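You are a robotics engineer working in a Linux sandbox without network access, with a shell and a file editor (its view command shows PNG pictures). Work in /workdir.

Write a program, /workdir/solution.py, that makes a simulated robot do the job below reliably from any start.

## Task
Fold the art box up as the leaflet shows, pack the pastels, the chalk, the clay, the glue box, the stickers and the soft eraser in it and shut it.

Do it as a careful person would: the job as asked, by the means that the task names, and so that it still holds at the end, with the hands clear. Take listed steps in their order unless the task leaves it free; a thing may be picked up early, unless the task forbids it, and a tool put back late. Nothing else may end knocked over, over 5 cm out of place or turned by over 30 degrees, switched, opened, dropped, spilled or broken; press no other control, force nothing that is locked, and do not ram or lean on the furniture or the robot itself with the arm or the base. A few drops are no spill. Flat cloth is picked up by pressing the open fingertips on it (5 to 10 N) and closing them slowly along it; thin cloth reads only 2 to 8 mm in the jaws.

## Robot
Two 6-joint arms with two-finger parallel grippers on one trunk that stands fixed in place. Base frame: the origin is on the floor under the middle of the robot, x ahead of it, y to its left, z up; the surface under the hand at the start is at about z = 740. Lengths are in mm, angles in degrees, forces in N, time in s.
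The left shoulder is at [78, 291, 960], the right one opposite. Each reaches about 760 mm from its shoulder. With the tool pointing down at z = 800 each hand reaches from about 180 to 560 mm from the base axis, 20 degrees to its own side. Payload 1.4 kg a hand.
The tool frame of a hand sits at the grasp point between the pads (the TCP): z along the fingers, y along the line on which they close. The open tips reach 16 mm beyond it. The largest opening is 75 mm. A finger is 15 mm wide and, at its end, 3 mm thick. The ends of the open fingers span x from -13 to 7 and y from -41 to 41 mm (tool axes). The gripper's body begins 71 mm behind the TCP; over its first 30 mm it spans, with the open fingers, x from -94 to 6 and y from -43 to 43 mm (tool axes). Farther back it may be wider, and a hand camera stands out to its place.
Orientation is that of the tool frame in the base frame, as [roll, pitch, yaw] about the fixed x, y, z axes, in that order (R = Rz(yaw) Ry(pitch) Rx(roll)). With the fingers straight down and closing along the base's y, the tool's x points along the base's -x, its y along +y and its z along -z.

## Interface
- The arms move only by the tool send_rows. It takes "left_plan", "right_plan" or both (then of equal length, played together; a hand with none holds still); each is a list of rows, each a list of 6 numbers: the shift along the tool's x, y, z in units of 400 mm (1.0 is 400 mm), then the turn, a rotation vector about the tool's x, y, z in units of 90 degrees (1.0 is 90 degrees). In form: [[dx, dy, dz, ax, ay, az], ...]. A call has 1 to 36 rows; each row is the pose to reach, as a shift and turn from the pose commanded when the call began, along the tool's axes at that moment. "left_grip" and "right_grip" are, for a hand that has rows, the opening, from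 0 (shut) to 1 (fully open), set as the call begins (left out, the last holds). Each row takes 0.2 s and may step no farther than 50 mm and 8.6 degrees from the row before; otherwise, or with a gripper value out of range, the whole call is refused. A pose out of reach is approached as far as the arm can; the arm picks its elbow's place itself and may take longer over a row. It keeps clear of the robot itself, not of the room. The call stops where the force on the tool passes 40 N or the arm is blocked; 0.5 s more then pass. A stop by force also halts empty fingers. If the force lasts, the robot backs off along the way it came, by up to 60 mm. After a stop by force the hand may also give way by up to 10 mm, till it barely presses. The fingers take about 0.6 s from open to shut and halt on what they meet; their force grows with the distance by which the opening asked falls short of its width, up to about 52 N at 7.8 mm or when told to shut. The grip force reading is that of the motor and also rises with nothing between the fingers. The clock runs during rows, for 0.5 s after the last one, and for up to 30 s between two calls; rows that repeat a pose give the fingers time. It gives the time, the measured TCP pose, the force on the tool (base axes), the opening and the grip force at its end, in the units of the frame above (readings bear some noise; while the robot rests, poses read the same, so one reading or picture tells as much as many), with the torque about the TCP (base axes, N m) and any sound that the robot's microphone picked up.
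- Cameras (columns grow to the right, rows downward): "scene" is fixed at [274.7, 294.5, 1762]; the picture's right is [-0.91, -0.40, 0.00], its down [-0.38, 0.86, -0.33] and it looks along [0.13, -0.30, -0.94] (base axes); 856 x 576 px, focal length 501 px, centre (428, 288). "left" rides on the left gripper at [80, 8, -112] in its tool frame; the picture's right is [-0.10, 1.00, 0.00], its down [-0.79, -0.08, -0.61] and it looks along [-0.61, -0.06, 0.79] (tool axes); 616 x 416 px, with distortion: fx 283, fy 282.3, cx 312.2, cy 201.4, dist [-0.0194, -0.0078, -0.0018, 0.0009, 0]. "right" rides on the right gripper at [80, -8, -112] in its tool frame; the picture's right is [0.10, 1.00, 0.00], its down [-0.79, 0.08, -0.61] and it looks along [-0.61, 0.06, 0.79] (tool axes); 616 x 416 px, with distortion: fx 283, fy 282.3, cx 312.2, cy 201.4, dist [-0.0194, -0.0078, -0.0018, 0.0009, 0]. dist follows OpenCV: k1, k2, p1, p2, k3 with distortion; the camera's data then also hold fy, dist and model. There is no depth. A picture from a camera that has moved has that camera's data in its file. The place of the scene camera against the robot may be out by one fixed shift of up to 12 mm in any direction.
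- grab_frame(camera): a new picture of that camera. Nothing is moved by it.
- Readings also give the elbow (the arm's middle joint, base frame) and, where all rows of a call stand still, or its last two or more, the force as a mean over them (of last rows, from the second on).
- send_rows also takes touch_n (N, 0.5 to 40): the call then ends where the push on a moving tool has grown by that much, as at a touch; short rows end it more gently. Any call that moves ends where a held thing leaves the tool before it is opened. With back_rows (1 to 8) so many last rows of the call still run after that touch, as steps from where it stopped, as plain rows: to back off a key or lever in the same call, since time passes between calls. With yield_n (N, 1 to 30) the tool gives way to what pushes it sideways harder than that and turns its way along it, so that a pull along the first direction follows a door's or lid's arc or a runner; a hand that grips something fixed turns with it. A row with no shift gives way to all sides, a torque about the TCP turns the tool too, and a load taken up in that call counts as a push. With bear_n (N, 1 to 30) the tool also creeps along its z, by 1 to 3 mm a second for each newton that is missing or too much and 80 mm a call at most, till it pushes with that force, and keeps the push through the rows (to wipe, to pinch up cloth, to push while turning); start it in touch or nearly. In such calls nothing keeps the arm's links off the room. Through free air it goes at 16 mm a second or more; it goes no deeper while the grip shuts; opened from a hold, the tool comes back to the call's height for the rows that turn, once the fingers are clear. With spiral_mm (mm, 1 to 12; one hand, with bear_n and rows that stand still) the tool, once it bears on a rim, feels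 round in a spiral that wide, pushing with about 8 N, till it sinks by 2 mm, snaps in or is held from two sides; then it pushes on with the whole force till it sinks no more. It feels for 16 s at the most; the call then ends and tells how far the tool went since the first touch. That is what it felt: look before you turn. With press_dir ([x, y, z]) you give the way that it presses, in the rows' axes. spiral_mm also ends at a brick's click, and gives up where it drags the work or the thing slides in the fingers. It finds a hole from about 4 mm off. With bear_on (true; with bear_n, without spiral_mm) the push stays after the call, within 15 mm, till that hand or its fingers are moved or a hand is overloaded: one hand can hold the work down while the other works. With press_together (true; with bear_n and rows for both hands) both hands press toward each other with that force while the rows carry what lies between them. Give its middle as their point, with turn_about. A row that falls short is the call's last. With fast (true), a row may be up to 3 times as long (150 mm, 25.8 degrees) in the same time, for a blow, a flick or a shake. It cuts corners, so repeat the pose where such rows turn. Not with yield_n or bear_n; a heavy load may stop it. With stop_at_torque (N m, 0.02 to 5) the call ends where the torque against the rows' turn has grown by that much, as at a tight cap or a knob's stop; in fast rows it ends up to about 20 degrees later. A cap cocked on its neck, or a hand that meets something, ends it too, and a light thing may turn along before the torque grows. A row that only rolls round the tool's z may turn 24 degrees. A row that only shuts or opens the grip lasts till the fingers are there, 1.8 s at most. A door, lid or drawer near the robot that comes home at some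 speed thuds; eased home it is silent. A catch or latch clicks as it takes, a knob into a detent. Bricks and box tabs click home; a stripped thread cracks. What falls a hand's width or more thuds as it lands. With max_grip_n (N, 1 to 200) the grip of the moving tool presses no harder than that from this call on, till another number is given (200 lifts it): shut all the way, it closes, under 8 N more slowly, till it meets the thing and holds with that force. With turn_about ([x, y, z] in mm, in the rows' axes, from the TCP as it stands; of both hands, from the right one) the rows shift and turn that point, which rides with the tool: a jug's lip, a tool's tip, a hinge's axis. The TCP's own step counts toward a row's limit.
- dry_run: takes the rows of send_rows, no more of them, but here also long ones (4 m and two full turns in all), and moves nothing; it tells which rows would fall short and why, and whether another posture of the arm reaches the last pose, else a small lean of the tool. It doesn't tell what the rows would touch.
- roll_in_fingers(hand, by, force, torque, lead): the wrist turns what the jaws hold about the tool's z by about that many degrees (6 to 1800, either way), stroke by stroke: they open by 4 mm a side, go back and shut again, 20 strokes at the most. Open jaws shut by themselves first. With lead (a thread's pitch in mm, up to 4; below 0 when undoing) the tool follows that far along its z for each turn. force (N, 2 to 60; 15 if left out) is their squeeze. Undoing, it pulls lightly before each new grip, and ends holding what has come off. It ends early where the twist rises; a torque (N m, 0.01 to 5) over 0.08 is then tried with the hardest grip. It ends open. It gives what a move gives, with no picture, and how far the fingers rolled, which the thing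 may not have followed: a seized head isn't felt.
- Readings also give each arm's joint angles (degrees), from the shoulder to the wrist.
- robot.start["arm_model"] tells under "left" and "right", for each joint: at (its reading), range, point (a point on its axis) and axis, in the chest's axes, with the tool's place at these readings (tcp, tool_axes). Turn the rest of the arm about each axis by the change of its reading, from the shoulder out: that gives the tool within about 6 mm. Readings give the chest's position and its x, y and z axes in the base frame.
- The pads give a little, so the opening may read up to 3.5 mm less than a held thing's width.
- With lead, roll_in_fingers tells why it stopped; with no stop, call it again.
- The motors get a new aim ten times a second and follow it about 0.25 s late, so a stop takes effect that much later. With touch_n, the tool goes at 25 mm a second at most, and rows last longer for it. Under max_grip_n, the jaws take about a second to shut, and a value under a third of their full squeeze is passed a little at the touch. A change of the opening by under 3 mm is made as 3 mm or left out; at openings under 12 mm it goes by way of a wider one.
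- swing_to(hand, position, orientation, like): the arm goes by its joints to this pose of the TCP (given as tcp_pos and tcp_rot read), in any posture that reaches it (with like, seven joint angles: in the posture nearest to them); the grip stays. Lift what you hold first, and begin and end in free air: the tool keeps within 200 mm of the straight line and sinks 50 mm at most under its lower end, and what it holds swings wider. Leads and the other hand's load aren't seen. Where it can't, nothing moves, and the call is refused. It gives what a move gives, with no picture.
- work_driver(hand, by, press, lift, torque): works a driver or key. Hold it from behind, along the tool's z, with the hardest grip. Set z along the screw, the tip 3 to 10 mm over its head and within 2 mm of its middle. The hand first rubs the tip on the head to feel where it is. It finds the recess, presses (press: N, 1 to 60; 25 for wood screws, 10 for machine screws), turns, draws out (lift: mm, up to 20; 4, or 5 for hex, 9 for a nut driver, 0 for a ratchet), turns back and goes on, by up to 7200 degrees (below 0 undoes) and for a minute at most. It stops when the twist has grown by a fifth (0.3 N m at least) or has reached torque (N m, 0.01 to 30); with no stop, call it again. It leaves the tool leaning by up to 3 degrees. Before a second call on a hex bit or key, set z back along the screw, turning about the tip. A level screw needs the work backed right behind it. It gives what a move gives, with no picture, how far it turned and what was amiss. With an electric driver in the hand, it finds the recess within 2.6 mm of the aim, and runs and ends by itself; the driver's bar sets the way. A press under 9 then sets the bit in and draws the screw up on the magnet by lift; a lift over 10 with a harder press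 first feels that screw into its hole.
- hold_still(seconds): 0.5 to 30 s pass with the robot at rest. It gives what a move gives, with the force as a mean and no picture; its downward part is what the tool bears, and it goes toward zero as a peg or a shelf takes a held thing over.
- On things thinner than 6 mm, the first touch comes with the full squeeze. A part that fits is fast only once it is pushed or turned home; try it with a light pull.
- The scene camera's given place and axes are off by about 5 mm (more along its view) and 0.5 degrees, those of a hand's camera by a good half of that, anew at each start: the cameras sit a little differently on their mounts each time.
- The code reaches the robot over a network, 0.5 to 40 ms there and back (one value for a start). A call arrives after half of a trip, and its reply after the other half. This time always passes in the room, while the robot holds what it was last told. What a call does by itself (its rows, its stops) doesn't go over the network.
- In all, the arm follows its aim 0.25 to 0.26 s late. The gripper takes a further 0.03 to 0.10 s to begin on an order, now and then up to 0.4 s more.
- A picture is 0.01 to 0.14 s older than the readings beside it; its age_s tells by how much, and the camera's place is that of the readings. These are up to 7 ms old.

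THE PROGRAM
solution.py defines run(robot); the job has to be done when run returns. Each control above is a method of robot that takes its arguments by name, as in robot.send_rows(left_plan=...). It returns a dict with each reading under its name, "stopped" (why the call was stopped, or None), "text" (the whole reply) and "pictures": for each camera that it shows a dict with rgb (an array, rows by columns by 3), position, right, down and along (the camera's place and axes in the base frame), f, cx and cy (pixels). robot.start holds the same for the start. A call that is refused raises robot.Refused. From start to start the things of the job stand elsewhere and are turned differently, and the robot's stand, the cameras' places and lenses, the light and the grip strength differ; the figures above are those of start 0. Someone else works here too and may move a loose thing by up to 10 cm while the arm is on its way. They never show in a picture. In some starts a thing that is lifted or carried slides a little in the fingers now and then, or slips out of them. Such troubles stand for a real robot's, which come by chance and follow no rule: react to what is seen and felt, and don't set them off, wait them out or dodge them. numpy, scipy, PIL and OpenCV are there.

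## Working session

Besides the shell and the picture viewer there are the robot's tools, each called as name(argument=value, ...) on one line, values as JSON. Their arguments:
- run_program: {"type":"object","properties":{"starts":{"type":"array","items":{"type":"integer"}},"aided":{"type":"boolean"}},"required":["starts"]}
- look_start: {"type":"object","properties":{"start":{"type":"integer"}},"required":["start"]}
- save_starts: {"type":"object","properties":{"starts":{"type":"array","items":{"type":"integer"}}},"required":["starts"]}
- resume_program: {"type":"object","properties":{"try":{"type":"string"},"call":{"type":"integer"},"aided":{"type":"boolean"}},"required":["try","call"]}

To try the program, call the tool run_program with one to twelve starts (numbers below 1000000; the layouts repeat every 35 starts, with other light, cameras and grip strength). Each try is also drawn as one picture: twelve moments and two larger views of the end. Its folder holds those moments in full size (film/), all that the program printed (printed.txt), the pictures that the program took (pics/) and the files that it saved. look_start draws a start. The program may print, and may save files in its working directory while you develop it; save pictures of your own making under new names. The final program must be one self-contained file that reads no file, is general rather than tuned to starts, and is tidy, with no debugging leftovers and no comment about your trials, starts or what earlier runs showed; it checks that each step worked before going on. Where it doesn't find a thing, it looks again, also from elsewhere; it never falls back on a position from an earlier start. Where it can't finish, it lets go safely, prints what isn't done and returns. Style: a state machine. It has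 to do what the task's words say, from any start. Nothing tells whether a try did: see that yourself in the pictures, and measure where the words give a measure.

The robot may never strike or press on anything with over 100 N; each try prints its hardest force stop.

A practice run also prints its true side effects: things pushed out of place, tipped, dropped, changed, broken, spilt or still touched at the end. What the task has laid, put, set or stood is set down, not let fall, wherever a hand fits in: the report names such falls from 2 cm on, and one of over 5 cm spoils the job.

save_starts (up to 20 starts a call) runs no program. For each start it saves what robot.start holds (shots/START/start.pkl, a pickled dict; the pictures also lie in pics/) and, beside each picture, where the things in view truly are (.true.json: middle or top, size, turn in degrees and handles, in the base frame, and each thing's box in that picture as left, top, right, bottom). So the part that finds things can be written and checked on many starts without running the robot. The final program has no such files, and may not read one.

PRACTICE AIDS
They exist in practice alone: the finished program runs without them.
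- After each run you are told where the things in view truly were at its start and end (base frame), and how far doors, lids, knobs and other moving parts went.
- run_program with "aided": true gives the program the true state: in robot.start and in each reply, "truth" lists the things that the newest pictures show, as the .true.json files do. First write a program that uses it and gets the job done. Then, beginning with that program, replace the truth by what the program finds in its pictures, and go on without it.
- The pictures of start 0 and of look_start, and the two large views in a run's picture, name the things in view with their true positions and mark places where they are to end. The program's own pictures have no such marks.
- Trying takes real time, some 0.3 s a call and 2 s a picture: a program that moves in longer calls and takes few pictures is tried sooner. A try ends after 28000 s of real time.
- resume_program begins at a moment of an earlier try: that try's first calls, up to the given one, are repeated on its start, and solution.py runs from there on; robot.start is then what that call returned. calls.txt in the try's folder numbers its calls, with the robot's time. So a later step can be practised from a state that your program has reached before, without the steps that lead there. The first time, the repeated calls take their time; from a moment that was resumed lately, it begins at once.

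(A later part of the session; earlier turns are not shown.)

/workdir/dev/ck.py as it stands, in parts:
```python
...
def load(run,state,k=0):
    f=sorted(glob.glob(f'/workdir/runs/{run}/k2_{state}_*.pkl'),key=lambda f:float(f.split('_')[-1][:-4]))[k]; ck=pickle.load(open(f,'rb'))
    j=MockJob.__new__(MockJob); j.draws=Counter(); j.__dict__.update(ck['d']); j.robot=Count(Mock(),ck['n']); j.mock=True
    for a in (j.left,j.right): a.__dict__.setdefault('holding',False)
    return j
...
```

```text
truly, at the start (base frame, mm): art box middle [542.0, -69.0, 741.0], turned 32.0 degrees; pastels middle [424.0, 344.0, 748.0], turned -80.0 degrees; art box inside top [541.0, -68.0, 743.0], turned 32.0 degrees; chalk middle [527.0, 341.0, 750.0], turned 152.0 degrees; clay middle [458.0, 469.0, 749.0], turned 108.0 degrees; glue box middle [368.0, -396.0, 750.0], turned 78.0 degrees; stickers middle [523.0, -392.0, 750.0], turned 49.0 degrees; soft eraser middle [474.0, -297.0, 748.0], turned 11.0 degrees; art box left side middle [433.0, -136.0, 741.0], turned to 0.0 degrees (shut 90.0, open 0.0); art box left back ear middle [374.0, -41.0, 741.0], turned to 0.0 degrees (shut 90.0, open 0.0); art box left front ear middle [492.0, -232.0, 741.0], turned to -0.0 degrees (shut 90.0, open 0.0); art box back wall middle [483.0, 27.0, 741.0], turned to -0.0 degrees (shut 90.0, open 0.0); art box left lid wing middle [324.0, 60.0, 741.0], turned to 0.0 degrees (shut 90.0, open 0.0); art box front wall middle [602.0, -165.0, 741.0], turned to -0.0 degrees (shut 90.0, open 0.0); art box wall top middle [617.0, -191.0, 741.0], turned to -0.0 degrees (shut 90.0, open 0.0); art box inner wall middle [633.0, -216.0, 741.0], turned to -0.0 degrees (shut 90.0, open 0.0)
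truly, at the end (base frame, mm): art box middle [397.0, -64.0, 741.0], turned 10.0 degrees; art box inside top [396.0, -63.0, 743.0], turned 10.0 degrees; art box wall top middle [411.0, -147.0, 795.0], turned to 81.4 degrees (shut 90.0, open 0.0); art box front wall middle [411.0, -150.0, 768.0], turned to 89.5 degrees (shut 90.0, open 0.0); art box inner wall middle [410.0, -143.0, 769.0], turned to 97.7 degrees (shut 90.0, open 0.0); art box lid flap middle [409.0, -139.0, 766.0], turned to 85.2 degrees (shut 90.0, open 0.0); art box left side middle [296.0, -82.0, 768.0], turned to 89.7 degrees (shut 90.0, open 0.0); art box left lid wing middle [301.0, -77.0, 770.0], turned to 91.0 degrees (shut 90.0, open 0.0); art box lid middle [395.0, -58.0, 791.0], turned to 94.6 degrees (shut 90.0, open 0.0); art box back wall middle [382.0, 22.0, 768.0], turned to 87.8 degrees (shut 90.0, open 0.0); art box left back ear middle [311.0, 5.0, 768.0], turned to 89.5 degrees (shut 90.0, open 0.0); art box right side middle [497.0, -47.0, 768.0], turned to 89.7 degrees (shut 90.0, open 0.0)
truly, parts that move: art box left side turns from 90 (shut) to 0 (open) degrees: 0 at the start, -0.1 to 160.6 on the way, 89.7 at the end; art box left back ear turns from 90 (shut) to 0 (open) degrees: 0 at the start, -76.3 to 172 on the way, 89.5 at the end; art box left front ear turns from 90 (shut) to 0 (open) degrees: -0 at the start, -76.3 to 144.9 on the way, 89.6 at the end; art box back wall turns from 90 (shut) to 0 (open) degrees: -0 at the start, -2.1 to 90.5 on the way, 87.8 at the end; art box left lid wing turns from 90 (shut) to 0 (open) degrees: 0 at the start, 0 to 155 on the way, 91 at the end; art box front wall turns from 90 (shut) to 0 (open) degrees: -0 at the start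, -0 to 90.5 on the way, 89.5 at the end; art box wall top turns from 90 (shut) to 0 (open) degrees: -0 at the start, -0 to 96.6 on the way, 81.4 at the end; art box inner wall turns from 90 (shut) to 0 (open) degrees: -0 at the start, -0 to 120.2 on the way, 97.7 at the end
The box is folded up, packed and shut.

start 3004: the program ran to its end; ended at 876 s after 486 calls; force stops 0; side effects: none; picture: runs/088_start3004/film.png
truly, at the start (base frame, mm): art box middle [463.0, -37.0, 741.0], turned 22.0 degrees; pastels middle [392.0, 411.0, 748.0], turned 6.0 degrees; art box inside top [463.0, -36.0, 743.0], turned 22.0 degrees; chalk middle [503.0, 341.0, 750.0], turned 148.0 degrees; clay middle [614.0, 285.0, 749.0], turned 37.0 degrees; glue box middle [420.0, -359.0, 750.0], turned -107.0 degrees; stickers middle [533.0, -353.0, 750.0], turned 56.0 degrees; soft eraser middle [644.0, -244.0, 748.0], turned -68.0 degrees; art box left side middle [344.0, -85.0, 741.0], turned to 0.0 degrees (shut 90.0, open 0.0); art box left lid wing middle [270.0, 127.0, 741.0], turned to 0.0 degrees (shut 90.0, open 0.0); art box left front ear middle [387.0, -190.0, 741.0], turned to -0.0 degrees (shut 90.0, open 0.0); art box lid middle [380.0, 168.0, 741.0], turned to -0.0 degrees (shut 90.0, open 0.0); art box left back ear middle [302.0, 19.0, 741.0], turned to 0.0 degrees (shut 90.0, open 0.0); art box lid flap middle [341.0, 264.0, 741.0], turned to 0.0 degrees (shut 90.0, open 0.0); art box back wall middle [421.0, 68.0, 741.0], turned to -0.0 degrees (shut 90.0, open 0.0); art box front wall middle [506.0, -142.0, 741.0], turned to -0.0 degrees (shut 90.0, open 0.0)
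truly, at the end (base frame, mm): art box middle [401.0, -41.0, 741.0], turned 9.0 degrees; art box wall top middle [415.0, -123.0, 795.0], turned to 86.7 degrees (shut 90.0, open 0.0); art box front wall middle [415.0, -127.0, 768.0], turned to 89.5 degrees (shut 90.0, open 0.0); art box inner wall middle [414.0, -120.0, 769.0], turned to 92.5 degrees (shut 90.0, open 0.0); art box lid flap middle [413.0, -115.0, 769.0], turned to 86.2 degrees (shut 90.0, open 0.0); art box left side middle [301.0, -57.0, 768.0], turned to 89.7 degrees (shut 90.0, open 0.0); art box left lid wing middle [304.0, -52.0, 772.0], turned to 88.0 degrees (shut 90.0, open 0.0); art box lid middle [400.0, -34.0, 793.0], turned to 93.6 degrees (shut 90.0, open 0.0); art box back wall middle [387.0, 46.0, 768.0], turned to 87.7 degrees (shut 90.0, open 0.0); art box right lid wing middle [497.0, -21.0, 772.0], turned to 88.2 degrees (shut 90.0, open 0.0); art box right side middle [502.0, -25.0, 768.0], turned to 89.7 degrees (shut 90.0, open 0.0)
truly, parts that move: art box left side turns from 90 (shut) to 0 (open) degrees: 0 at the start, -0.7 to 160.8 on the way, 89.7 at the end; art box left lid wing turns from 90 (shut) to 0 (open) degrees: 0 at the start, -0.1 to 149.4 on the way, 88 at the end; art box left front ear turns from 90 (shut) to 0 (open) degrees: -0 at the start, -76.9 to 145 on the way, 89.6 at the end; art box lid turns from 90 (shut) to 0 (open) degrees: -0 at the start, -0.8 to 94.6 on the way, 93.6 at the end; art box left back ear turns from 90 (shut) to 0 (open) degrees: 0 at the start, -76.9 to 172 on the way, 89.5 at the end; art box lid flap turns from 90 (shut) to 0 (open) degrees: 0 at the start, -0.6 to 148.7 on the way, 86.2 at the end; art box back wall turns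 from 90 (shut) to 0 (open) degrees: -0 at the start, -2.1 to 90.5 on the way, 87.7 at the end; art box front wall turns from 90 (shut) to 0 (open) degrees: -0 at the start, -0 to 90.5 on the way, 89.5 at the end
The box is folded up, packed and shut.

start 3005: the program ran to its end; ended at 1018 s after 572 calls; force stops 0; side effects: none; picture: runs/088_start3005/film.png
truly, at the start (base frame, mm): art box middle [480.0, 93.0, 741.0], turned 180.0 degrees; pastels middle [323.0, 320.0, 748.0], turned 72.0 degrees; art box inside top [480.0, 91.0, 743.0], turned 180.0 degrees; chalk middle [426.0, 375.0, 750.0], turned -2.0 degrees; clay middle [690.0, 363.0, 749.0], turned -121.0 degrees; glue box middle [331.0, -416.0, 750.0], turned 100.0 degrees; stickers middle [627.0, -324.0, 750.0], turned 29.0 degrees; soft eraser middle [475.0, -385.0, 748.0], turned -62.0 degrees; art box right side middle [352.0, 93.0, 741.0], turned to 0.0 degrees (shut 90.0, open 0.0); art box right front ear middle [352.0, 206.0, 741.0], turned to -0.0 degrees (shut 90.0, open 0.0); art box right back ear middle [351.0, -19.0, 741.0], turned to 0.0 degrees (shut 90.0, open 0.0); art box front wall middle [480.0, 206.0, 741.0], turned to -0.0 degrees (shut 90.0, open 0.0); art box wall top middle [480.0, 236.0, 741.0], turned to -0.0 degrees (shut 90.0, open 0.0); art box inner wall middle [480.0, 265.0, 741.0], turned to -0.0 degrees (shut 90.0, open 0.0); art box back wall middle [480.0, -20.0, 741.0], turned to -0.0 degrees (shut 90.0, open 0.0); art box lid flap middle [479.0, -232.0, 741.0], turned to 0.0 degrees (shut 90.0, open 0.0)
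truly, at the end (base frame, mm): art box middle [373.0, 42.0, 741.0], turned 171.0 degrees; art box wall top middle [387.0, 124.0, 795.0], turned to 78.3 degrees (shut 90.0, open 0.0); art box front wall middle [387.0, 128.0, 768.0], turned to 89.6 degrees (shut 90.0, open 0.0); art box inner wall middle [386.0, 121.0, 770.0], turned to 100.8 degrees (shut 90.0, open 0.0); art box lid flap middle [385.0, 116.0, 768.0], turned to 85.9 degrees (shut 90.0, open 0.0); art box right side middle [273.0, 59.0, 768.0], turned to 89.7 degrees (shut 90.0, open 0.0); art box right lid wing middle [276.0, 54.0, 771.0], turned to 88.1 degrees (shut 90.0, open 0.0); art box lid middle [372.0, 35.0, 792.0], turned to 93.9 degrees (shut 90.0, open 0.0); art box back wall middle [359.0, -45.0, 768.0], turned to 87.7 degrees (shut 90.0, open 0.0); art box right back ear middle [288.0, -29.0, 768.0], turned to 89.5 degrees (shut 90.0, open 0.0); art box left lid wing middle [469.0, 22.0, 771.0], turned to 88.3 degrees (shut 90.0, open 0.0); art box left side middle [473.0, 25.0, 768.0], turned to 89.7 degrees (shut 90.0, open 0.0)
truly, parts that move: art box right side turns from 90 (shut) to 0 (open) degrees: 0 at the start, 0 to 160.8 on the way, 89.7 at the end; art box right front ear turns from 90 (shut) to 0 (open) degrees: -0 at the start, -77.1 to 145.2 on the way, 89.6 at the end; art box right back ear turns from 90 (shut) to 0 (open) degrees: 0 at the start, -77 to 172 on the way, 89.5 at the end; art box front wall turns from 90 (shut) to 0 (open) degrees: -0 at the start, -0 to 90.5 on the way, 89.6 at the end; art box wall top turns from 90 (shut) to 0 (open) degrees: -0 at the start, -0 to 94.4 on the way, 78.3 at the end; art box inner wall turns from 90 (shut) to 0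 (open) degrees: -0 at the start, -0 to 120.2 on the way, 100.8 at the end; art box back wall turns from 90 (shut) to 0 (open) degrees: -0 at the start, -2.1 to 90.5 on the way, 87.7 at the end; art box lid flap turns from 90 (shut) to 0 (open) degrees: 0 at the start, -0.4 to 148.9 on the way, 85.9 at the end
The box is folded up, packed and shut.

start 3006: the program ran to its end; ended at 902 s after 485 calls; force stops 0; side effects: none; picture: runs/088_start3006/film.png
truly, at the start (base frame, mm): art box middle [499.0, -80.0, 741.0], turned -20.0 degrees; pastels middle [372.0, 261.0, 748.0], turned 56.0 degrees; art box inside top [500.0, -78.0, 743.0], turned -20.0 degrees; chalk middle [472.0, 391.0, 750.0], turned 72.0 degrees; clay middle [684.0, 344.0, 749.0], turned 87.0 degrees; glue box middle [371.0, -305.0, 750.0], turned -22.0 degrees; stickers middle [537.0, -365.0, 750.0], turned -28.0 degrees; soft eraser middle [463.0, -440.0, 748.0], turned -165.0 degrees; art box left front ear middle [340.0, -142.0, 741.0], turned to -0.0 degrees (shut 90.0, open 0.0); art box left side middle [379.0, -36.0, 741.0], turned to 0.0 degrees (shut 90.0, open 0.0); art box wall top middle [450.0, -214.0, 741.0], turned to -0.0 degrees (shut 90.0, open 0.0); art box inner wall middle [440.0, -242.0, 741.0], turned to -0.0 degrees (shut 90.0, open 0.0); art box front wall middle [460.0, -186.0, 741.0], turned to -0.0 degrees (shut 90.0, open 0.0); art box left back ear middle [417.0, 70.0, 741.0], turned to 0.0 degrees (shut 90.0, open 0.0); art box right front ear middle [581.0, -229.0, 741.0], turned to -0.0 degrees (shut 90.0, open 0.0); art box back wall middle [538.0, 27.0, 741.0], turned to -0.0 degrees (shut 90.0, open 0.0)
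truly, at the end (base frame, mm): art box middle [400.0, -41.0, 741.0], turned 9.0 degrees; art box wall top middle [413.0, -124.0, 795.0], turned to 77.8 degrees (shut 90.0, open 0.0); art box front wall middle [414.0, -127.0, 768.0], turned to 89.6 degrees (shut 90.0, open 0.0); art box inner wall middle [413.0, -120.0, 770.0], turned to 101.3 degrees (shut 90.0, open 0.0); art box lid flap middle [412.0, -116.0, 770.0], turned to 86.7 degrees (shut 90.0, open 0.0); art box left side middle [300.0, -57.0, 768.0], turned to 89.7 degrees (shut 90.0, open 0.0); art box left lid wing middle [304.0, -53.0, 773.0], turned to 91.4 degrees (shut 90.0, open 0.0); art box lid middle [399.0, -34.0, 793.0], turned to 93.2 degrees (shut 90.0, open 0.0); art box back wall middle [386.0, 45.0, 768.0], turned to 87.7 degrees (shut 90.0, open 0.0); art box right side middle [500.0, -25.0, 768.0], turned to 89.7 degrees (shut 90.0, open 0.0)
truly, parts that move: art box left front ear turns from 90 (shut) to 0 (open) degrees: -0 at the start, -77.4 to 144.8 on the way, 89.6 at the end; art box left side turns from 90 (shut) to 0 (open) degrees: 0 at the start, -0.1 to 160.9 on the way, 89.7 at the end; art box wall top turns from 90 (shut) to 0 (open) degrees: -0 at the start, -0 to 92 on the way, 77.8 at the end; art box inner wall turns from 90 (shut) to 0 (open) degrees: -0 at the start, -0 to 120.5 on the way, 101.3 at the end; art box front wall turns from 90 (shut) to 0 (open) degrees: -0 at the start, -0 to 90.5 on the way, 89.6 at the end; art box left back ear turns from 90 (shut) to 0 (open) degrees: 0 at the start, -77.3 to 172 on the way, 89.5 at the end; art box right front ear turns from 90 (shut) to 0 (open) degrees: -0 at the start, -75.2 to 144.9 on the way, 89.6 at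 the end; art box back wall turns from 90 (shut) to 0 (open) degrees: -0 at the start, -0.4 to 90.5 on the way, 87.7 at the end
The box is folded up, packed and shut.

start 3007: the program ran to its end; ended at 996 s after 541 calls; force stops 0; side effects: none; picture: runs/088_start3007/film.png
truly, at the start (base frame, mm): art box middle [430.0, 37.0, 741.0], turned 26.0 degrees; pastels middle [371.0, 458.0, 748.0], turned 115.0 degrees; art box inside top [430.0, 39.0, 743.0], turned 26.0 degrees; chalk middle [594.0, 517.0, 750.0], turned 32.0 degrees; clay middle [584.0, 346.0, 749.0], turned -151.0 degrees; glue box middle [372.0, -308.0, 750.0], turned -78.0 degrees; stickers middle [313.0, -214.0, 750.0], turned 101.0 degrees; soft eraser middle [454.0, -322.0, 748.0], turned 64.0 degrees; art box left side middle [315.0, -18.0, 741.0], turned to 0.0 degrees (shut 90.0, open 0.0); art box left front ear middle [364.0, -120.0, 741.0], turned to -0.0 degrees (shut 90.0, open 0.0); art box left back ear middle [266.0, 83.0, 741.0], turned to 0.0 degrees (shut 90.0, open 0.0); art box lid flap middle [290.0, 330.0, 741.0], turned to 0.0 degrees (shut 90.0, open 0.0); art box front wall middle [479.0, -65.0, 741.0], turned to -0.0 degrees (shut 90.0, open 0.0); art box back wall middle [381.0, 139.0, 741.0], turned to -0.0 degrees (shut 90.0, open 0.0); art box wall top middle [492.0, -92.0, 741.0], turned to -0.0 degrees (shut 90.0, open 0.0); art box left lid wing middle [227.0, 189.0, 741.0], turned to 0.0 degrees (shut 90.0, open 0.0)
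truly, at the end (base frame, mm): art box inside top [371.0, -30.0, 743.0], turned 9.0 degrees; art box wall top middle [385.0, -114.0, 795.0], turned to 84.0 degrees (shut 90.0, open 0.0); art box front wall middle [386.0, -118.0, 768.0], turned to 89.5 degrees (shut 90.0, open 0.0); art box inner wall middle [385.0, -111.0, 769.0], turned to 95.1 degrees (shut 90.0, open 0.0); art box lid flap middle [384.0, -106.0, 766.0], turned to 85.2 degrees (shut 90.0, open 0.0); art box back wall middle [357.0, 55.0, 768.0], turned to 87.7 degrees (shut 90.0, open 0.0); art box left side middle [271.0, -49.0, 768.0], turned to 89.7 degrees (shut 90.0, open 0.0); art box left lid wing middle [274.0, -44.0, 770.0], turned to 88.1 degrees (shut 90.0, open 0.0); art box lid middle [370.0, -25.0, 791.0], turned to 94.6 degrees (shut 90.0, open 0.0); art box right lid wing middle [467.0, -11.0, 770.0], turned to 88.4 degrees (shut 90.0, open 0.0); art box right side middle [472.0, -15.0, 768.0], turned to 89.7 degrees (shut 90.0, open 0.0)
truly, parts that move: art box left side turns from 90 (shut) to 0 (open) degrees: 0 at the start, 0 to 161 on the way, 89.7 at the end; art box left front ear turns from 90 (shut) to 0 (open) degrees: -0 at the start, -77.8 to 145.2 on the way, 89.6 at the end; art box left back ear turns from 90 (shut) to 0 (open) degrees: 0 at the start, -77.8 to 172 on the way, 89.6 at the end; art box lid flap turns from 90 (shut) to 0 (open) degrees: 0 at the start, -0.3 to 148.6 on the way, 85.2 at the end; art box front wall turns from 90 (shut) to 0 (open) degrees: -0 at the start, -0 to 90.5 on the way, 89.5 at the end; art box back wall turns from 90 (shut) to 0 (open) degrees: -0 at the start, -0.1 to 90.5 on the way, 87.7 at the end; art box wall top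 turns from 90 (shut) to 0 (open) degrees: -0 at the start, -0 to 96.7 on the way, 84 at the end; art box left lid wing turns from 90 (shut) to 0 (open) degrees: 0 at the start, 0 to 149.3 on the way, 88.1 at the end
The box is folded up, packed and shut.

start 3008: the program ran to its end; ended at 1035 s after 555 calls; force stops 0; side effects: none; picture: runs/088_start3008/film.png
truly, at the start (base frame, mm): art box middle [446.0, -127.0, 741.0], turned 4.0 degrees; pastels middle [627.0, 258.0, 748.0], turned 50.0 degrees; art box inside top [446.0, -125.0, 743.0], turned 4.0 degrees; chalk middle [398.0, 320.0, 750.0], turned 151.0 degrees; clay middle [621.0, 105.0, 749.0], turned -114.0 degrees; glue box middle [327.0, -363.0, 750.0], turned 5.0 degrees; stickers middle [618.0, -517.0, 750.0], turned -19.0 degrees; soft eraser middle [505.0, -418.0, 748.0], turned 90.0 degrees; art box left front ear middle [327.0, -249.0, 741.0], turned to -0.0 degrees (shut 90.0, open 0.0); art box lid flap middle [421.0, 197.0, 741.0], turned to 0.0 degrees (shut 90.0, open 0.0); art box inner wall middle [460.0, -299.0, 741.0], turned to -0.0 degrees (shut 90.0, open 0.0); art box wall top middle [457.0, -270.0, 741.0], turned to -0.0 degrees (shut 90.0, open 0.0); art box front wall middle [455.0, -240.0, 741.0], turned to -0.0 degrees (shut 90.0, open 0.0); art box left lid wing middle [311.0, 88.0, 741.0], turned to 0.0 degrees (shut 90.0, open 0.0); art box left side middle [318.0, -137.0, 741.0], turned to 0.0 degrees (shut 90.0, open 0.0); art box lid middle [429.0, 94.0, 741.0], turned to 0.0 degrees (shut 90.0, open 0.0)
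truly, at the end (base frame, mm): art box middle [371.0, -88.0, 741.0], turned 10.0 degrees; art box inside top [371.0, -86.0, 743.0], turned 10.0 degrees; art box wall top middle [385.0, -170.0, 795.0], turned to 78.9 degrees (shut 90.0, open 0.0); art box front wall middle [386.0, -173.0, 768.0], turned to 89.6 degrees (shut 90.0, open 0.0); art box inner wall middle [384.0, -166.0, 770.0], turned to 100.2 degrees (shut 90.0, open 0.0); art box lid flap middle [384.0, -162.0, 766.0], turned to 85.3 degrees (shut 90.0, open 0.0); art box lid middle [370.0, -81.0, 791.0], turned to 94.6 degrees (shut 90.0, open 0.0); art box left side middle [271.0, -105.0, 768.0], turned to 89.7 degrees (shut 90.0, open 0.0); art box left lid wing middle [274.0, -100.0, 770.0], turned to 88.1 degrees (shut 90.0, open 0.0); art box right lid wing middle [466.0, -67.0, 770.0], turned to 88.2 degrees (shut 90.0, open 0.0); art box right side middle [471.0, -71.0, 768.0], turned to 89.7 degrees (shut 90.0, open 0.0); art box left back ear middle [285.0, -18.0, 768.0], turned to 89.6 degrees (shut 90.0, open 0.0); art box back wall middle [356.0, -2.0, 768.0], turned to 87.7 degrees (shut 90.0, open 0.0)
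truly, parts that move: art box left front ear turns from 90 (shut) to 0 (open) degrees: -0 at the start, -78 to 145.2 on the way, 89.6 at the end; art box lid flap turns from 90 (shut) to 0 (open) degrees: 0 at the start, -6.3 to 148.4 on the way, 85.3 at the end; art box inner wall turns from 90 (shut) to 0 (open) degrees: -0 at the start, -0 to 120.2 on the way, 100.2 at the end; art box wall top turns from 90 (shut) to 0 (open) degrees: -0 at the start, -0 to 96.7 on the way, 78.9 at the end; art box front wall turns from 90 (shut) to 0 (open) degrees: -0 at the start, -0 to 90.5 on the way, 89.6 at the end; art box left lid wing turns from 90 (shut) to 0 (open) degrees: 0 at the start, 0 to 149.7 on the way, 88.1 at the end; art box left side turns from 90 (shut) to 0 (open) degrees: 0 at the start, 0 to 161 on the way, 89.7 at the end; art box lid turns from 90 (shut) to 0 (open) degrees: 0 at the start, -0.8 to 94.6 on the way, 94.6 at the end
The box is folded up, packed and shut.

start 3009: the program ran to its end; ended at 876 s after 477 calls; force stops 0; side effects: none; picture: runs/088_start3009/film.png
truly, at the start (base frame, mm): art box middle [525.0, 17.0, 741.0], turned 25.0 degrees; pastels middle [571.0, 425.0, 748.0], turned 91.0 degrees; art box inside top [524.0, 19.0, 743.0], turned 25.0 degrees; chalk middle [699.0, 429.0, 750.0], turned 33.0 degrees; clay middle [635.0, 314.0, 749.0], turned 106.0 degrees; glue box middle [441.0, -227.0, 750.0], turned 79.0 degrees; stickers middle [672.0, -303.0, 750.0], turned -63.0 degrees; soft eraser middle [430.0, -304.0, 748.0], turned -178.0 degrees; art box left side middle [408.0, -37.0, 741.0], turned to 0.0 degrees (shut 90.0, open 0.0); art box left back ear middle [361.0, 65.0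, 741.0], turned to 0.0 degrees (shut 90.0, open 0.0); art box lid flap middle [387.0, 312.0, 741.0], turned to 0.0 degrees (shut 90.0, open 0.0); art box left front ear middle [456.0, -139.0, 741.0], turned to -0.0 degrees (shut 90.0, open 0.0); art box left lid wing middle [323.0, 171.0, 741.0], turned to 0.0 degrees (shut 90.0, open 0.0); art box back wall middle [477.0, 120.0, 741.0], turned to -0.0 degrees (shut 90.0, open 0.0); art box front wall middle [572.0, -85.0, 741.0], turned to -0.0 degrees (shut 90.0, open 0.0); art box lid middle [431.0, 218.0, 741.0], turned to -0.0 degrees (shut 90.0, open 0.0)
truly, at the end (base frame, mm): art box wall top middle [464.0, -122.0, 795.0], turned to 79.2 degrees (shut 90.0, open 0.0); art box front wall middle [465.0, -125.0, 768.0], turned to 89.6 degrees (shut 90.0, open 0.0); art box inner wall middle [464.0, -118.0, 770.0], turned to 99.9 degrees (shut 90.0, open 0.0); art box lid flap middle [463.0, -114.0, 766.0], turned to 85.5 degrees (shut 90.0, open 0.0); art box left side middle [351.0, -56.0, 768.0], turned to 89.7 degrees (shut 90.0, open 0.0); art box left lid wing middle [354.0, -51.0, 771.0], turned to 88.1 degrees (shut 90.0, open 0.0); art box back wall middle [437.0, 47.0, 768.0], turned to 87.7 degrees (shut 90.0, open 0.0); art box lid middle [450.0, -33.0, 792.0], turned to 94.3 degrees (shut 90.0, open 0.0); art box right lid wing middle [547.0, -20.0, 771.0], turned to 88.4 degrees (shut 90.0, open 0.0); art box right side middle [551.0, -24.0, 768.0], turned to 89.7 degrees (shut 90.0, open 0.0)
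truly, parts that move: art box left side turns from 90 (shut) to 0 (open) degrees: 0 at the start, -2.4 to 161 on the way, 89.7 at the end; art box left back ear turns from 90 (shut) to 0 (open) degrees: 0 at the start, -77.8 to 172 on the way, 89.5 at the end; art box lid flap turns from 90 (shut) to 0 (open) degrees: 0 at the start, -0.6 to 149.2 on the way, 85.5 at the end; art box left front ear turns from 90 (shut) to 0 (open) degrees: -0 at the start, -77.9 to 144.7 on the way, 89.6 at the end; art box left lid wing turns from 90 (shut) to 0 (open) degrees: 0 at the start, 0 to 149.6 on the way, 88.1 at the end; art box back wall turns from 90 (shut) to 0 (open) degrees: -0 at the start, -0.5 to 90.5 on the way, 87.7 at the end; art box front wall turns from 90 (shut) to 0 (open) degrees: -0 at the start, -0 to 90.5 on the way, 89.6 at the end; art box lid turns from 90 (shut) to 0 (open) degrees: -0 at the start, -0.8 to 94.4 on the way, 94.3 at the end
The box is folded up, packed and shut.

start 3010: the program ran to its end; ended at 884 s after 481 calls; force stops 0; side effects: none; picture: runs/088_start3010/film.png
truly, at the start (base frame, mm): art box middle [523.0, -47.0, 741.0], turned -22.0 degrees; pastels middle [557.0, 374.0, 748.0], turned -116.0 degrees; art box inside top [524.0, -46.0, 743.0], turned -22.0 degrees; chalk middle [407.0, 266.0, 750.0], turned -54.0 degrees; clay middle [367.0, 392.0, 749.0], turned 12.0 degrees; glue box middle [397.0, -404.0, 750.0], turned 89.0 degrees; stickers middle [399.0, -304.0, 750.0], turned -73.0 degrees; soft eraser middle [659.0, -300.0, 748.0], turned -97.0 degrees; art box left front ear middle [363.0, -105.0, 741.0], turned to -0.0 degrees (shut 90.0, open 0.0); art box left back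 ear middle [446.0, 104.0, 741.0], turned to 0.0 degrees (shut 90.0, open 0.0); art box left side middle [404.0, 0.0, 741.0], turned to 0.0 degrees (shut 90.0, open 0.0); art box wall top middle [471.0, -180.0, 741.0], turned to -0.0 degrees (shut 90.0, open 0.0); art box inner wall middle [460.0, -208.0, 741.0], turned to -0.0 degrees (shut 90.0, open 0.0); art box front wall middle [482.0, -153.0, 741.0], turned to -0.0 degrees (shut 90.0, open 0.0); art box left lid wing middle [497.0, 205.0, 741.0], turned to 0.0 degrees (shut 90.0, open 0.0); art box back wall middle [565.0, 58.0, 741.0], turned to -0.0 degrees (shut 90.0, open 0.0)
truly, at the end (base frame, mm): art box middle [400.0, -38.0, 741.0], turned 9.0 degrees; art box wall top middle [413.0, -120.0, 795.0], turned to 77.5 degrees (shut 90.0, open 0.0); art box front wall middle [413.0, -124.0, 768.0], turned to 89.6 degrees (shut 90.0, open 0.0); art box inner wall middle [412.0, -117.0, 770.0], turned to 101.6 degrees (shut 90.0, open 0.0); art box lid flap middle [411.0, -112.0, 771.0], turned to 86.9 degrees (shut 90.0, open 0.0); art box left side middle [300.0, -53.0, 768.0], turned to 89.7 degrees (shut 90.0, open 0.0); art box left lid wing middle [303.0, -49.0, 773.0], turned to 88.1 degrees (shut 90.0, open 0.0); art box back wall middle [387.0, 49.0, 768.0], turned to 87.6 degrees (shut 90.0, open 0.0); art box lid middle [399.0, -31.0, 794.0], turned to 92.9 degrees (shut 90.0, open 0.0); art box right lid wing middle [495.0, -19.0, 773.0], turned to 91.3 degrees (shut 90.0, open 0.0); art box right side middle [501.0, -23.0, 768.0], turned to 89.7 degrees (shut 90.0, open 0.0)
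truly, parts that move: art box left front ear turns from 90 (shut) to 0 (open) degrees: -0 at the start, -77 to 144.6 on the way, 89.6 at the end; art box left back ear turns from 90 (shut) to 0 (open) degrees: 0 at the start, -76.9 to 172 on the way, 89.5 at the end; art box left side turns from 90 (shut) to 0 (open) degrees: 0 at the start, -0.1 to 160.8 on the way, 89.7 at the end; art box wall top turns from 90 (shut) to 0 (open) degrees: -0 at the start, -0 to 91.8 on the way, 77.5 at the end; art box inner wall turns from 90 (shut) to 0 (open) degrees: -0 at the start, -0 to 120.7 on the way, 101.6 at the end; art box front wall turns from 90 (shut) to 0 (open) degrees: -0 at the start, -0 to 90.5 on the way, 89.6 at the end; art box left lid wing turns from 90 (shut) to 0 (open) degrees: 0 at the start, 0 to 149.8 on the way, 88.1 at the end; art box back wall turns from 90 (shut) to 0 (open) degrees: -0 at the start, -2.1 to 90.5 on the way, 87.6 at the end
The box is folded up, packed and shut.

start 3011: the program ran to its end; ended at 883 s after 467 calls; force stops 0; side effects: none; picture: runs/088_start3011/film.png
truly, at the start (base frame, mm): art box middle [451.0, -93.0, 741.0], turned -18.0 degrees; pastels middle [402.0, 380.0, 748.0], turned -176.0 degrees; art box inside top [452.0, -92.0, 743.0], turned -18.0 degrees; chalk middle [520.0, 353.0, 750.0], turned -43.0 degrees; clay middle [404.0, 477.0, 749.0], turned 125.0 degrees; glue box middle [311.0, -371.0, 750.0], turned -176.0 degrees; stickers middle [406.0, -365.0, 750.0], turned 68.0 degrees; soft eraser middle [561.0, -368.0, 748.0], turned -144.0 degrees; art box front wall middle [416.0, -201.0, 741.0], turned to -0.0 degrees (shut 90.0, open 0.0); art box left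 front ear middle [294.0, -160.0, 741.0], turned to -0.0 degrees (shut 90.0, open 0.0); art box wall top middle [406.0, -229.0, 741.0], turned to -0.0 degrees (shut 90.0, open 0.0); art box inner wall middle [397.0, -257.0, 741.0], turned to -0.0 degrees (shut 90.0, open 0.0); art box left side middle [329.0, -53.0, 741.0], turned to 0.0 degrees (shut 90.0, open 0.0); art box right front ear middle [537.0, -240.0, 741.0], turned to -0.0 degrees (shut 90.0, open 0.0); art box right side middle [573.0, -133.0, 741.0], turned to 0.0 degrees (shut 90.0, open 0.0); art box back wall middle [486.0, 14.0, 741.0], turned to -0.0 degrees (shut 90.0, open 0.0)
truly, at the end (base frame, mm): art box middle [374.0, -39.0, 741.0], turned 10.0 degrees; art box wall top middle [388.0, -121.0, 795.0], turned to 80.7 degrees (shut 90.0, open 0.0); art box front wall middle [389.0, -124.0, 768.0], turned to 89.5 degrees (shut 90.0, open 0.0); art box inner wall middle [388.0, -117.0, 770.0], turned to 98.4 degrees (shut 90.0, open 0.0); art box lid flap middle [387.0, -113.0, 768.0], turned to 86.1 degrees (shut 90.0, open 0.0); art box back wall middle [360.0, 48.0, 768.0], turned to 87.7 degrees (shut 90.0, open 0.0); art box left side middle [274.0, -56.0, 768.0], turned to 89.7 degrees (shut 90.0, open 0.0); art box left lid wing middle [277.0, -51.0, 772.0], turned to 88.1 degrees (shut 90.0, open 0.0); art box lid middle [373.0, -32.0, 792.0], turned to 93.7 degrees (shut 90.0, open 0.0); art box right lid wing middle [470.0, -18.0, 772.0], turned to 88.3 degrees (shut 90.0, open 0.0); art box right side middle [475.0, -22.0, 768.0], turned to 89.7 degrees (shut 90.0, open 0.0)
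truly, parts that move: art box front wall turns from 90 (shut) to 0 (open) degrees: -0 at the start, -0 to 90.5 on the way, 89.5 at the end; art box left front ear turns from 90 (shut) to 0 (open) degrees: -0 at the start, -75.5 to 145.2 on the way, 89.6 at the end; art box wall top turns from 90 (shut) to 0 (open) degrees: -0 at the start, -0 to 97.3 on the way, 80.7 at the end; art box inner wall turns from 90 (shut) to 0 (open) degrees: -0 at the start, -0 to 120.3 on the way, 98.4 at the end; art box left side turns from 90 (shut) to 0 (open) degrees: 0 at the start, 0 to 160.5 on the way, 89.7 at the end; art box right front ear turns from 90 (shut) to 0 (open) degrees: -0 at the start, -46.5 to 145.6 on the way, 89.6 at the end; art box right side turns from 90 (shut) to 0 (open) degrees: 0 at the start, 0 to 152.3 on the way, 89.7 at the end; art box back wall turns from 90 (shut) to 0 (open) degrees: -0 at the start, -2 to 90.5 on the way, 87.7 at the end
The box is folded up, packed and shut.
```

```bash
cd /workdir; cp solution.py bak/solution_088.py; for d in runs/088_*; do echo "$d: $(cat $d/printed.txt | tr '\n' '|')"; done; ls runs/088_start3000; ls runs/088_start3000/film; ls runs/088_start3000/pics | wc -l; ls runs/088_start3000/pics | tail -20
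```

```text
runs/088_start3000: The box is folded up, packed and shut.|
runs/088_start3001: The box is folded up, packed and shut.|
runs/088_start3002: The box is folded up, packed and shut.|
runs/088_start3003: The box is folded up, packed and shut.|
runs/088_start3004: The box is folded up, packed and shut.|
runs/088_start3005: The box is folded up, packed and shut.|
runs/088_start3006: The box is folded up, packed and shut.|
runs/088_start3007: The box is folded up, packed and shut.|
runs/088_start3008: The box is folded up, packed and shut.|
runs/088_start3009: The box is folded up, packed and shut.|
runs/088_start3010: The box is folded up, packed and shut.|
runs/088_start3011: The box is folded up, packed and shut.|
calls.txt
film
film.png
pics
printed.txt
solution.py
00_0s.png
01_85s.png
02_197s.png
03_325s.png
04_479s.png
05_614s.png
06_734s.png
07_794s.png
08_824s.png
09_851s.png
10_907s.png
11_936s.png
344
494_right.json
494_right.png
505_scene.json
505_scene.png
506_left.json
506_left.png
507_right.json
507_right.png
510_scene.json
510_scene.png
511_left.json
511_left.png
512_right.json
512_right.png
518_scene.json
518_scene.png
519_left.json
519_left.png
520_right.json
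520_right.png
```

View /workdir/runs/088_start3000/film.png

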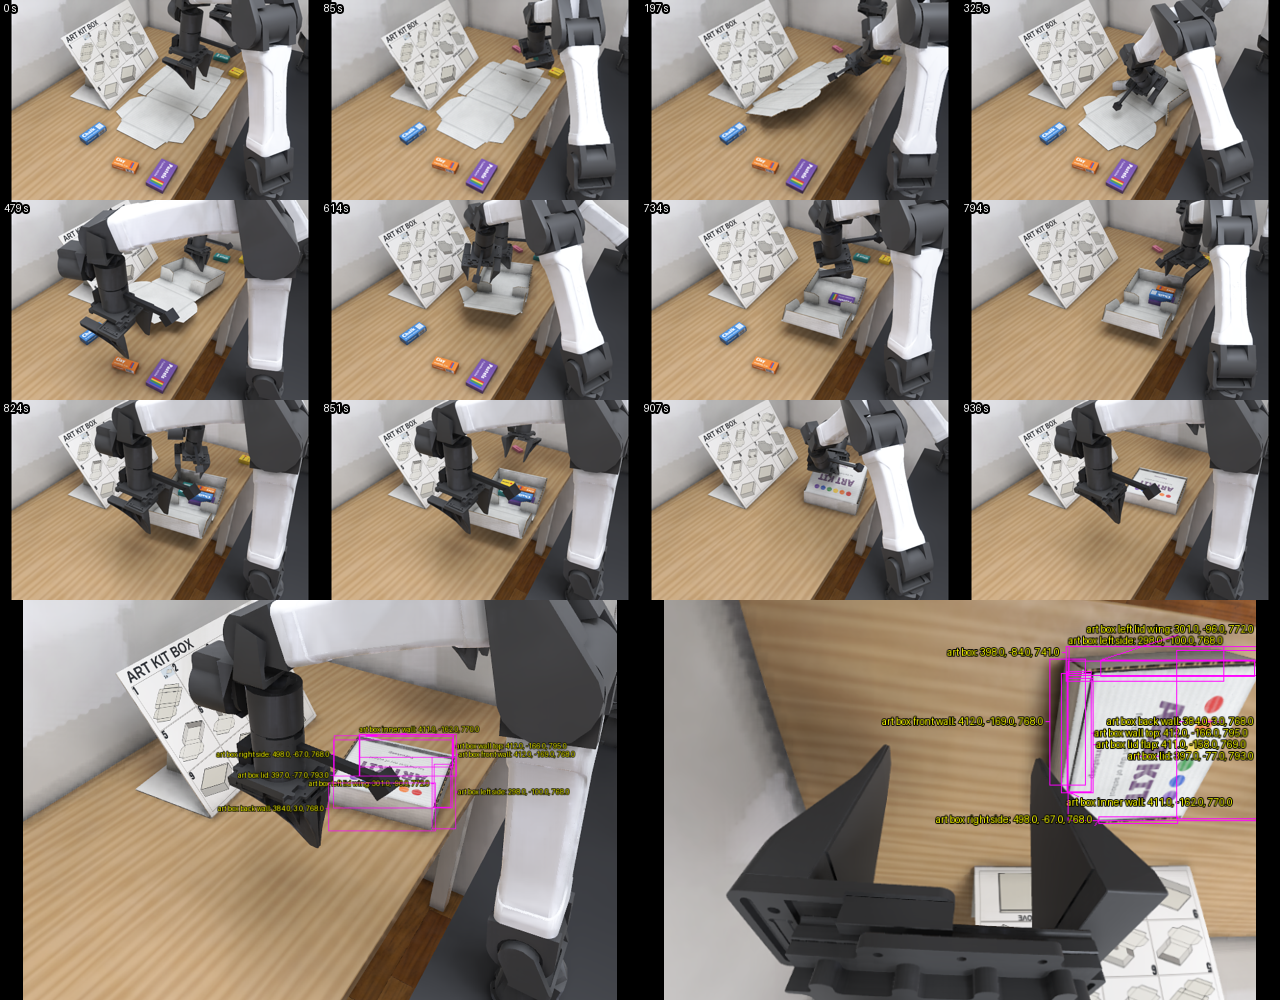

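```bash
cd /workdir; tail -60 runs/088_start3000/calls.txt | cut -c1-110 | head -70; ls runs/088_start3000/pics | grep png | tail -30 | tr '\n' ' '; cat runs/088_start3000/pics/518_scene.json
```

```text
435 836.1 s send_rows
436 841.1 s send_rows
437 843.0 s send_rows
438 844.0 s send_rows
439 845.7 s send_rows
440 847.2 s send_rows
441 849.1 s send_rows
442 850.4 s send_rows
443 850.4 s grab_frame
444 850.4 s grab_frame
445 850.7 s grab_frame
446 850.8 s grab_frame
447 850.8 s grab_frame
448 853.4 s send_rows
449 853.4 s grab_frame
450 853.5 s grab_frame
451 854.6 s send_rows
452 856.7 s send_rows
453 857.6 s send_rows
454 861.5 s send_rows
455 863.0 s send_rows
456 868.4 s send_rows
457 870.3 s send_rows
458 872.1 s send_rows
459 873.4 s send_rows
460 875.3 s send_rows
461 876.8 s send_rows
462 876.8 s grab_frame
463 876.8 s grab_frame
464 877.1 s grab_frame
465 877.2 s grab_frame
466 877.2 s grab_frame
467 880.7 s send_rows
468 882.1 s send_rows
469 883.6 s send_rows
470 887.2 s send_rows
471 888.4 s send_rows
472 896.1 s send_rows
473 898.5 s send_rows
474 900.0 s send_rows
475 903.1 s send_rows
476 906.5 s send_rows
477 906.5 s grab_frame
478 906.6 s grab_frame
479 906.6 s grab_frame
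480 909.2 s send_rows
481 912.7 s send_rows
482 912.8 s grab_frame
483 912.8 s grab_frame
484 912.9 s grab_frame
485 916.0 s send_rows
486 922.1 s send_rows
487 928.0 s send_rows
488 929.4 s send_rows
489 930.9 s send_rows
490 930.9 s grab_frame
491 930.9 s grab_frame
492 931.0 s grab_frame
493 933.5 s send_rows
494 936.2 s send_rows
439_right.png 440_scene.png 452_right.png 453_scene.png 454_scene.png 455_left.png 456_right.png 458_right.png 459_scene.png 471_right.png 472_scene.png 473_scene.png 474_left.png 475_right.png 477_right.png 478_scene.png 490_right.png 491_scene.png 492_scene.png 493_left.png 494_right.png 505_scene.png 506_left.png 507_right.png 510_scene.png 511_left.png 512_right.png 518_scene.png 519_left.png 520_right.png {"position": [97.4, 658.9, 1380.8], "right": [-0.8418, -0.5398, 0.0], "down": [-0.3481, 0.5429, -0.7643], "along": [0.4126, -0.6433, -0.6449], "f": 722.4, "cx": 428.0, "cy": 288.0, "age_s": 0.038}
```

```bash
cd /workdir; cat > dev/ver.py <<'E'
"""ver.py out.png rundir... : start / after packing (scene, hand) / end"""
import sys,glob,json,numpy as np,cv2
def crop(f,c,half,size=300):
    im=cv2.imread(f); j=json.load(open(f[:-3]+'json'))
    d=np.array(c)-j['position']; z=d@j['along']
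    u,v=j['cx']+j['f']*(d@j['right'])/z, j['cy']+j['f']*(d@j['down'])/z
    r=j['f']*half/z; s=size/(2*r)
    return cv2.warpAffine(im,np.array([[s,0,size/2-s*u],[0,s,size/2-s*v]]),(size,size),flags=cv2.INTER_CUBIC)
rows=[]
for d in sys.argv[2:]:
    sc=sorted(glob.glob(d+'/pics/*_scene.png'))
    n=lambda f:int(f.split('/')[-1][:3])
    k=n(sc[-4])
    hand=[f for f in sorted(glob.glob(d+'/pics/*_[rl]*.png')) if k-4<=n(f)<=k+2]
    fit=lambda f:cv2.resize(cv2.imread(f),(446,300),interpolation=cv2.INTER_AREA)
    sg=1
    row=np.hstack([crop(sc[-4],[390,-30,770],190),fit(hand[0]),fit(hand[-1]),fit(sc[-1])])
    cv2.putText(row,d[-4:],(4,20),0,0.7,(0,0,255),2)
    rows.append(row)
cv2.imwrite(sys.argv[1],np.vstack(rows))
E
python3 dev/ver.py /tmp/v1.png runs/088_start300[0-3]; python3 dev/ver.py /tmp/v2.png runs/088_start300[4-7]; python3 dev/ver.py /tmp/v3.png runs/088_start300[89] runs/088_start301*
```

```text
(no output)
```

View /tmp/v1.png

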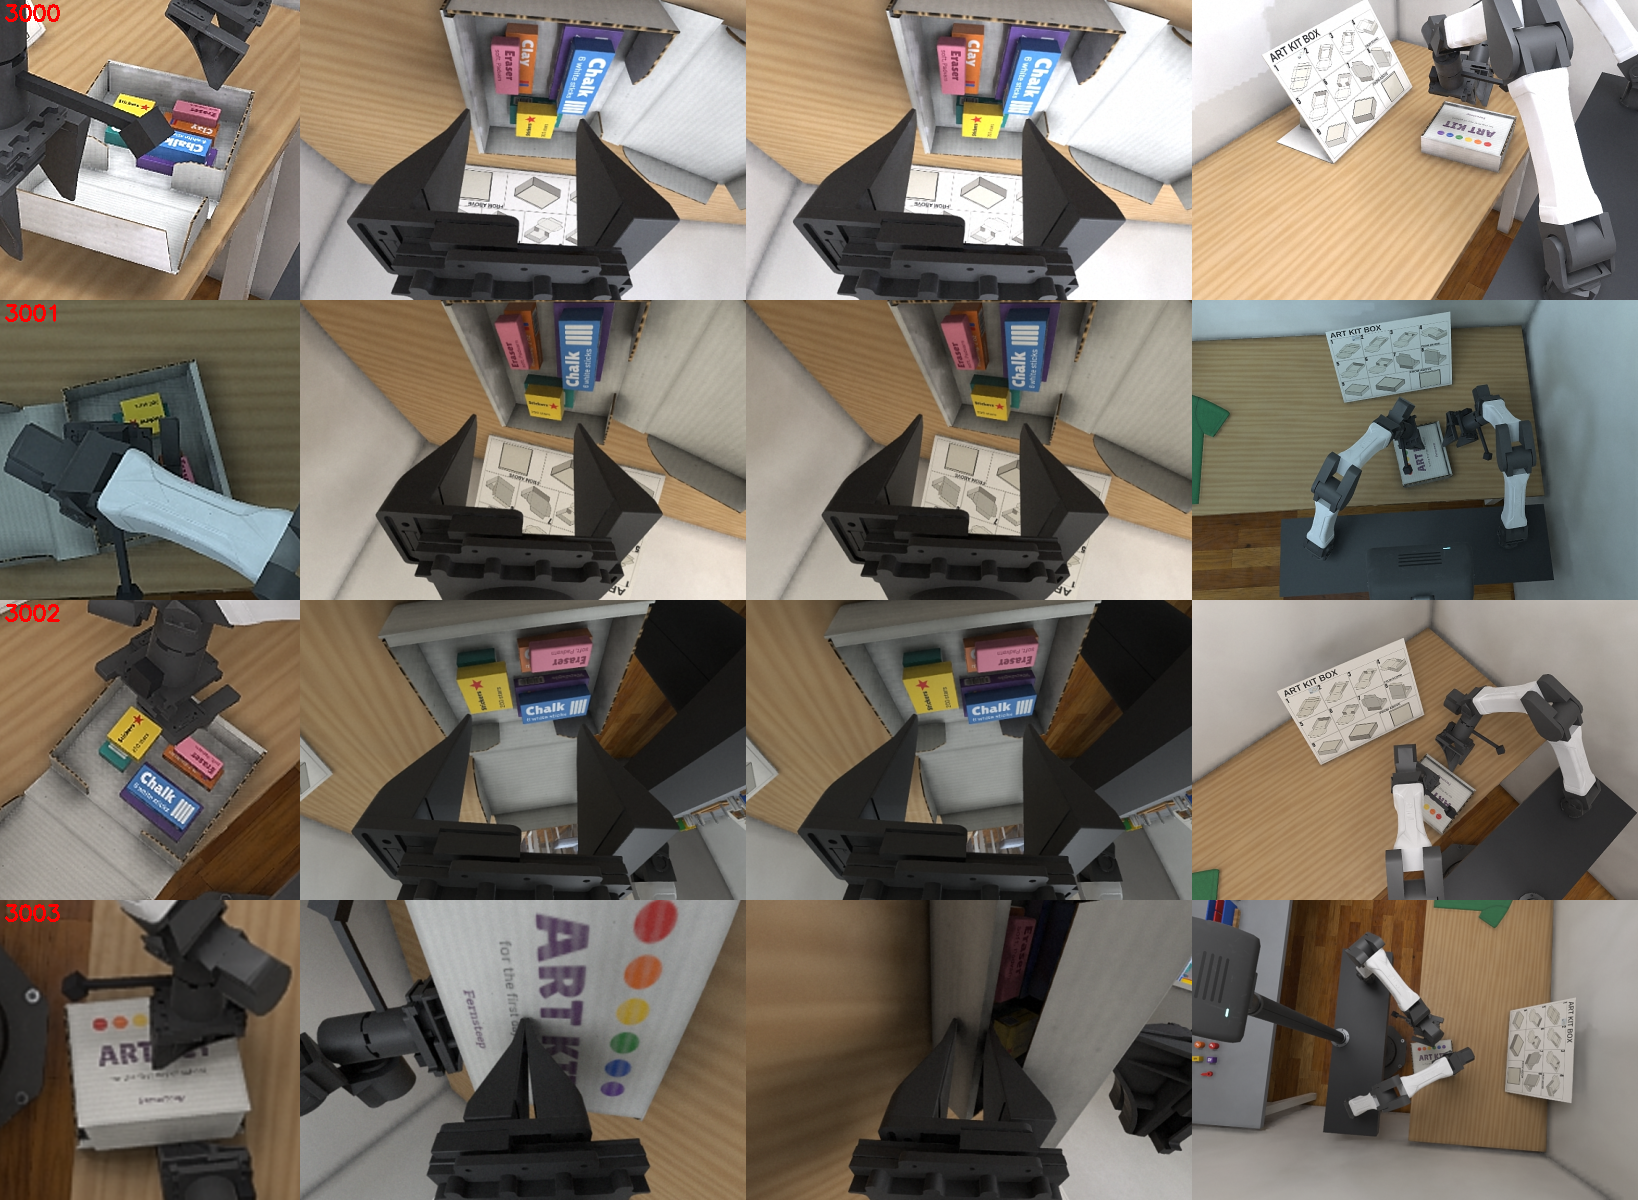

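```bash
cd /workdir; cat > dev/ver.py <<'E'
"""ver.py out.png rundir... : the last pictures that show the contents, and the end"""
import sys,glob,json,numpy as np,cv2
n=lambda f:int(f.split('/')[-1].split('_')[0])
rows=[]
for d in sys.argv[2:]:
    allp=sorted(glob.glob(d+'/pics/*.png'),key=n)
    sc=[f for f in allp if 'scene' in f]
    # the look of the last 'pack' visit: last pair of scene pictures taken one after the other
    k=max(n(b) for a,b in zip(sc,sc[1:]) if n(b)-n(a)==1)
    near=[f for f in allp if k-3<=n(f)<=k+2]
    hand=[f for f in near if 'scene' not in f]
    fit=lambda f:cv2.resize(cv2.imread(f),(400,270),interpolation=cv2.INTER_AREA)
    row=np.hstack([fit([f for f in near if 'scene' in f][-1]),fit(hand[0]),fit(hand[1]),fit(sorted(glob.glob(d+'/film/*.png'))[-1])])
    cv2.putText(row,d[-4:],(4,20),0,0.7,(0,0,255),2)
    rows.append(row)
cv2.imwrite(sys.argv[1],np.vstack(rows))
E
python3 dev/ver.py /tmp/v2.png runs/088_start300[3-7]; python3 dev/ver.py /tmp/v3.png runs/088_start300[89] runs/088_start301*
```

```text
(no output)
```

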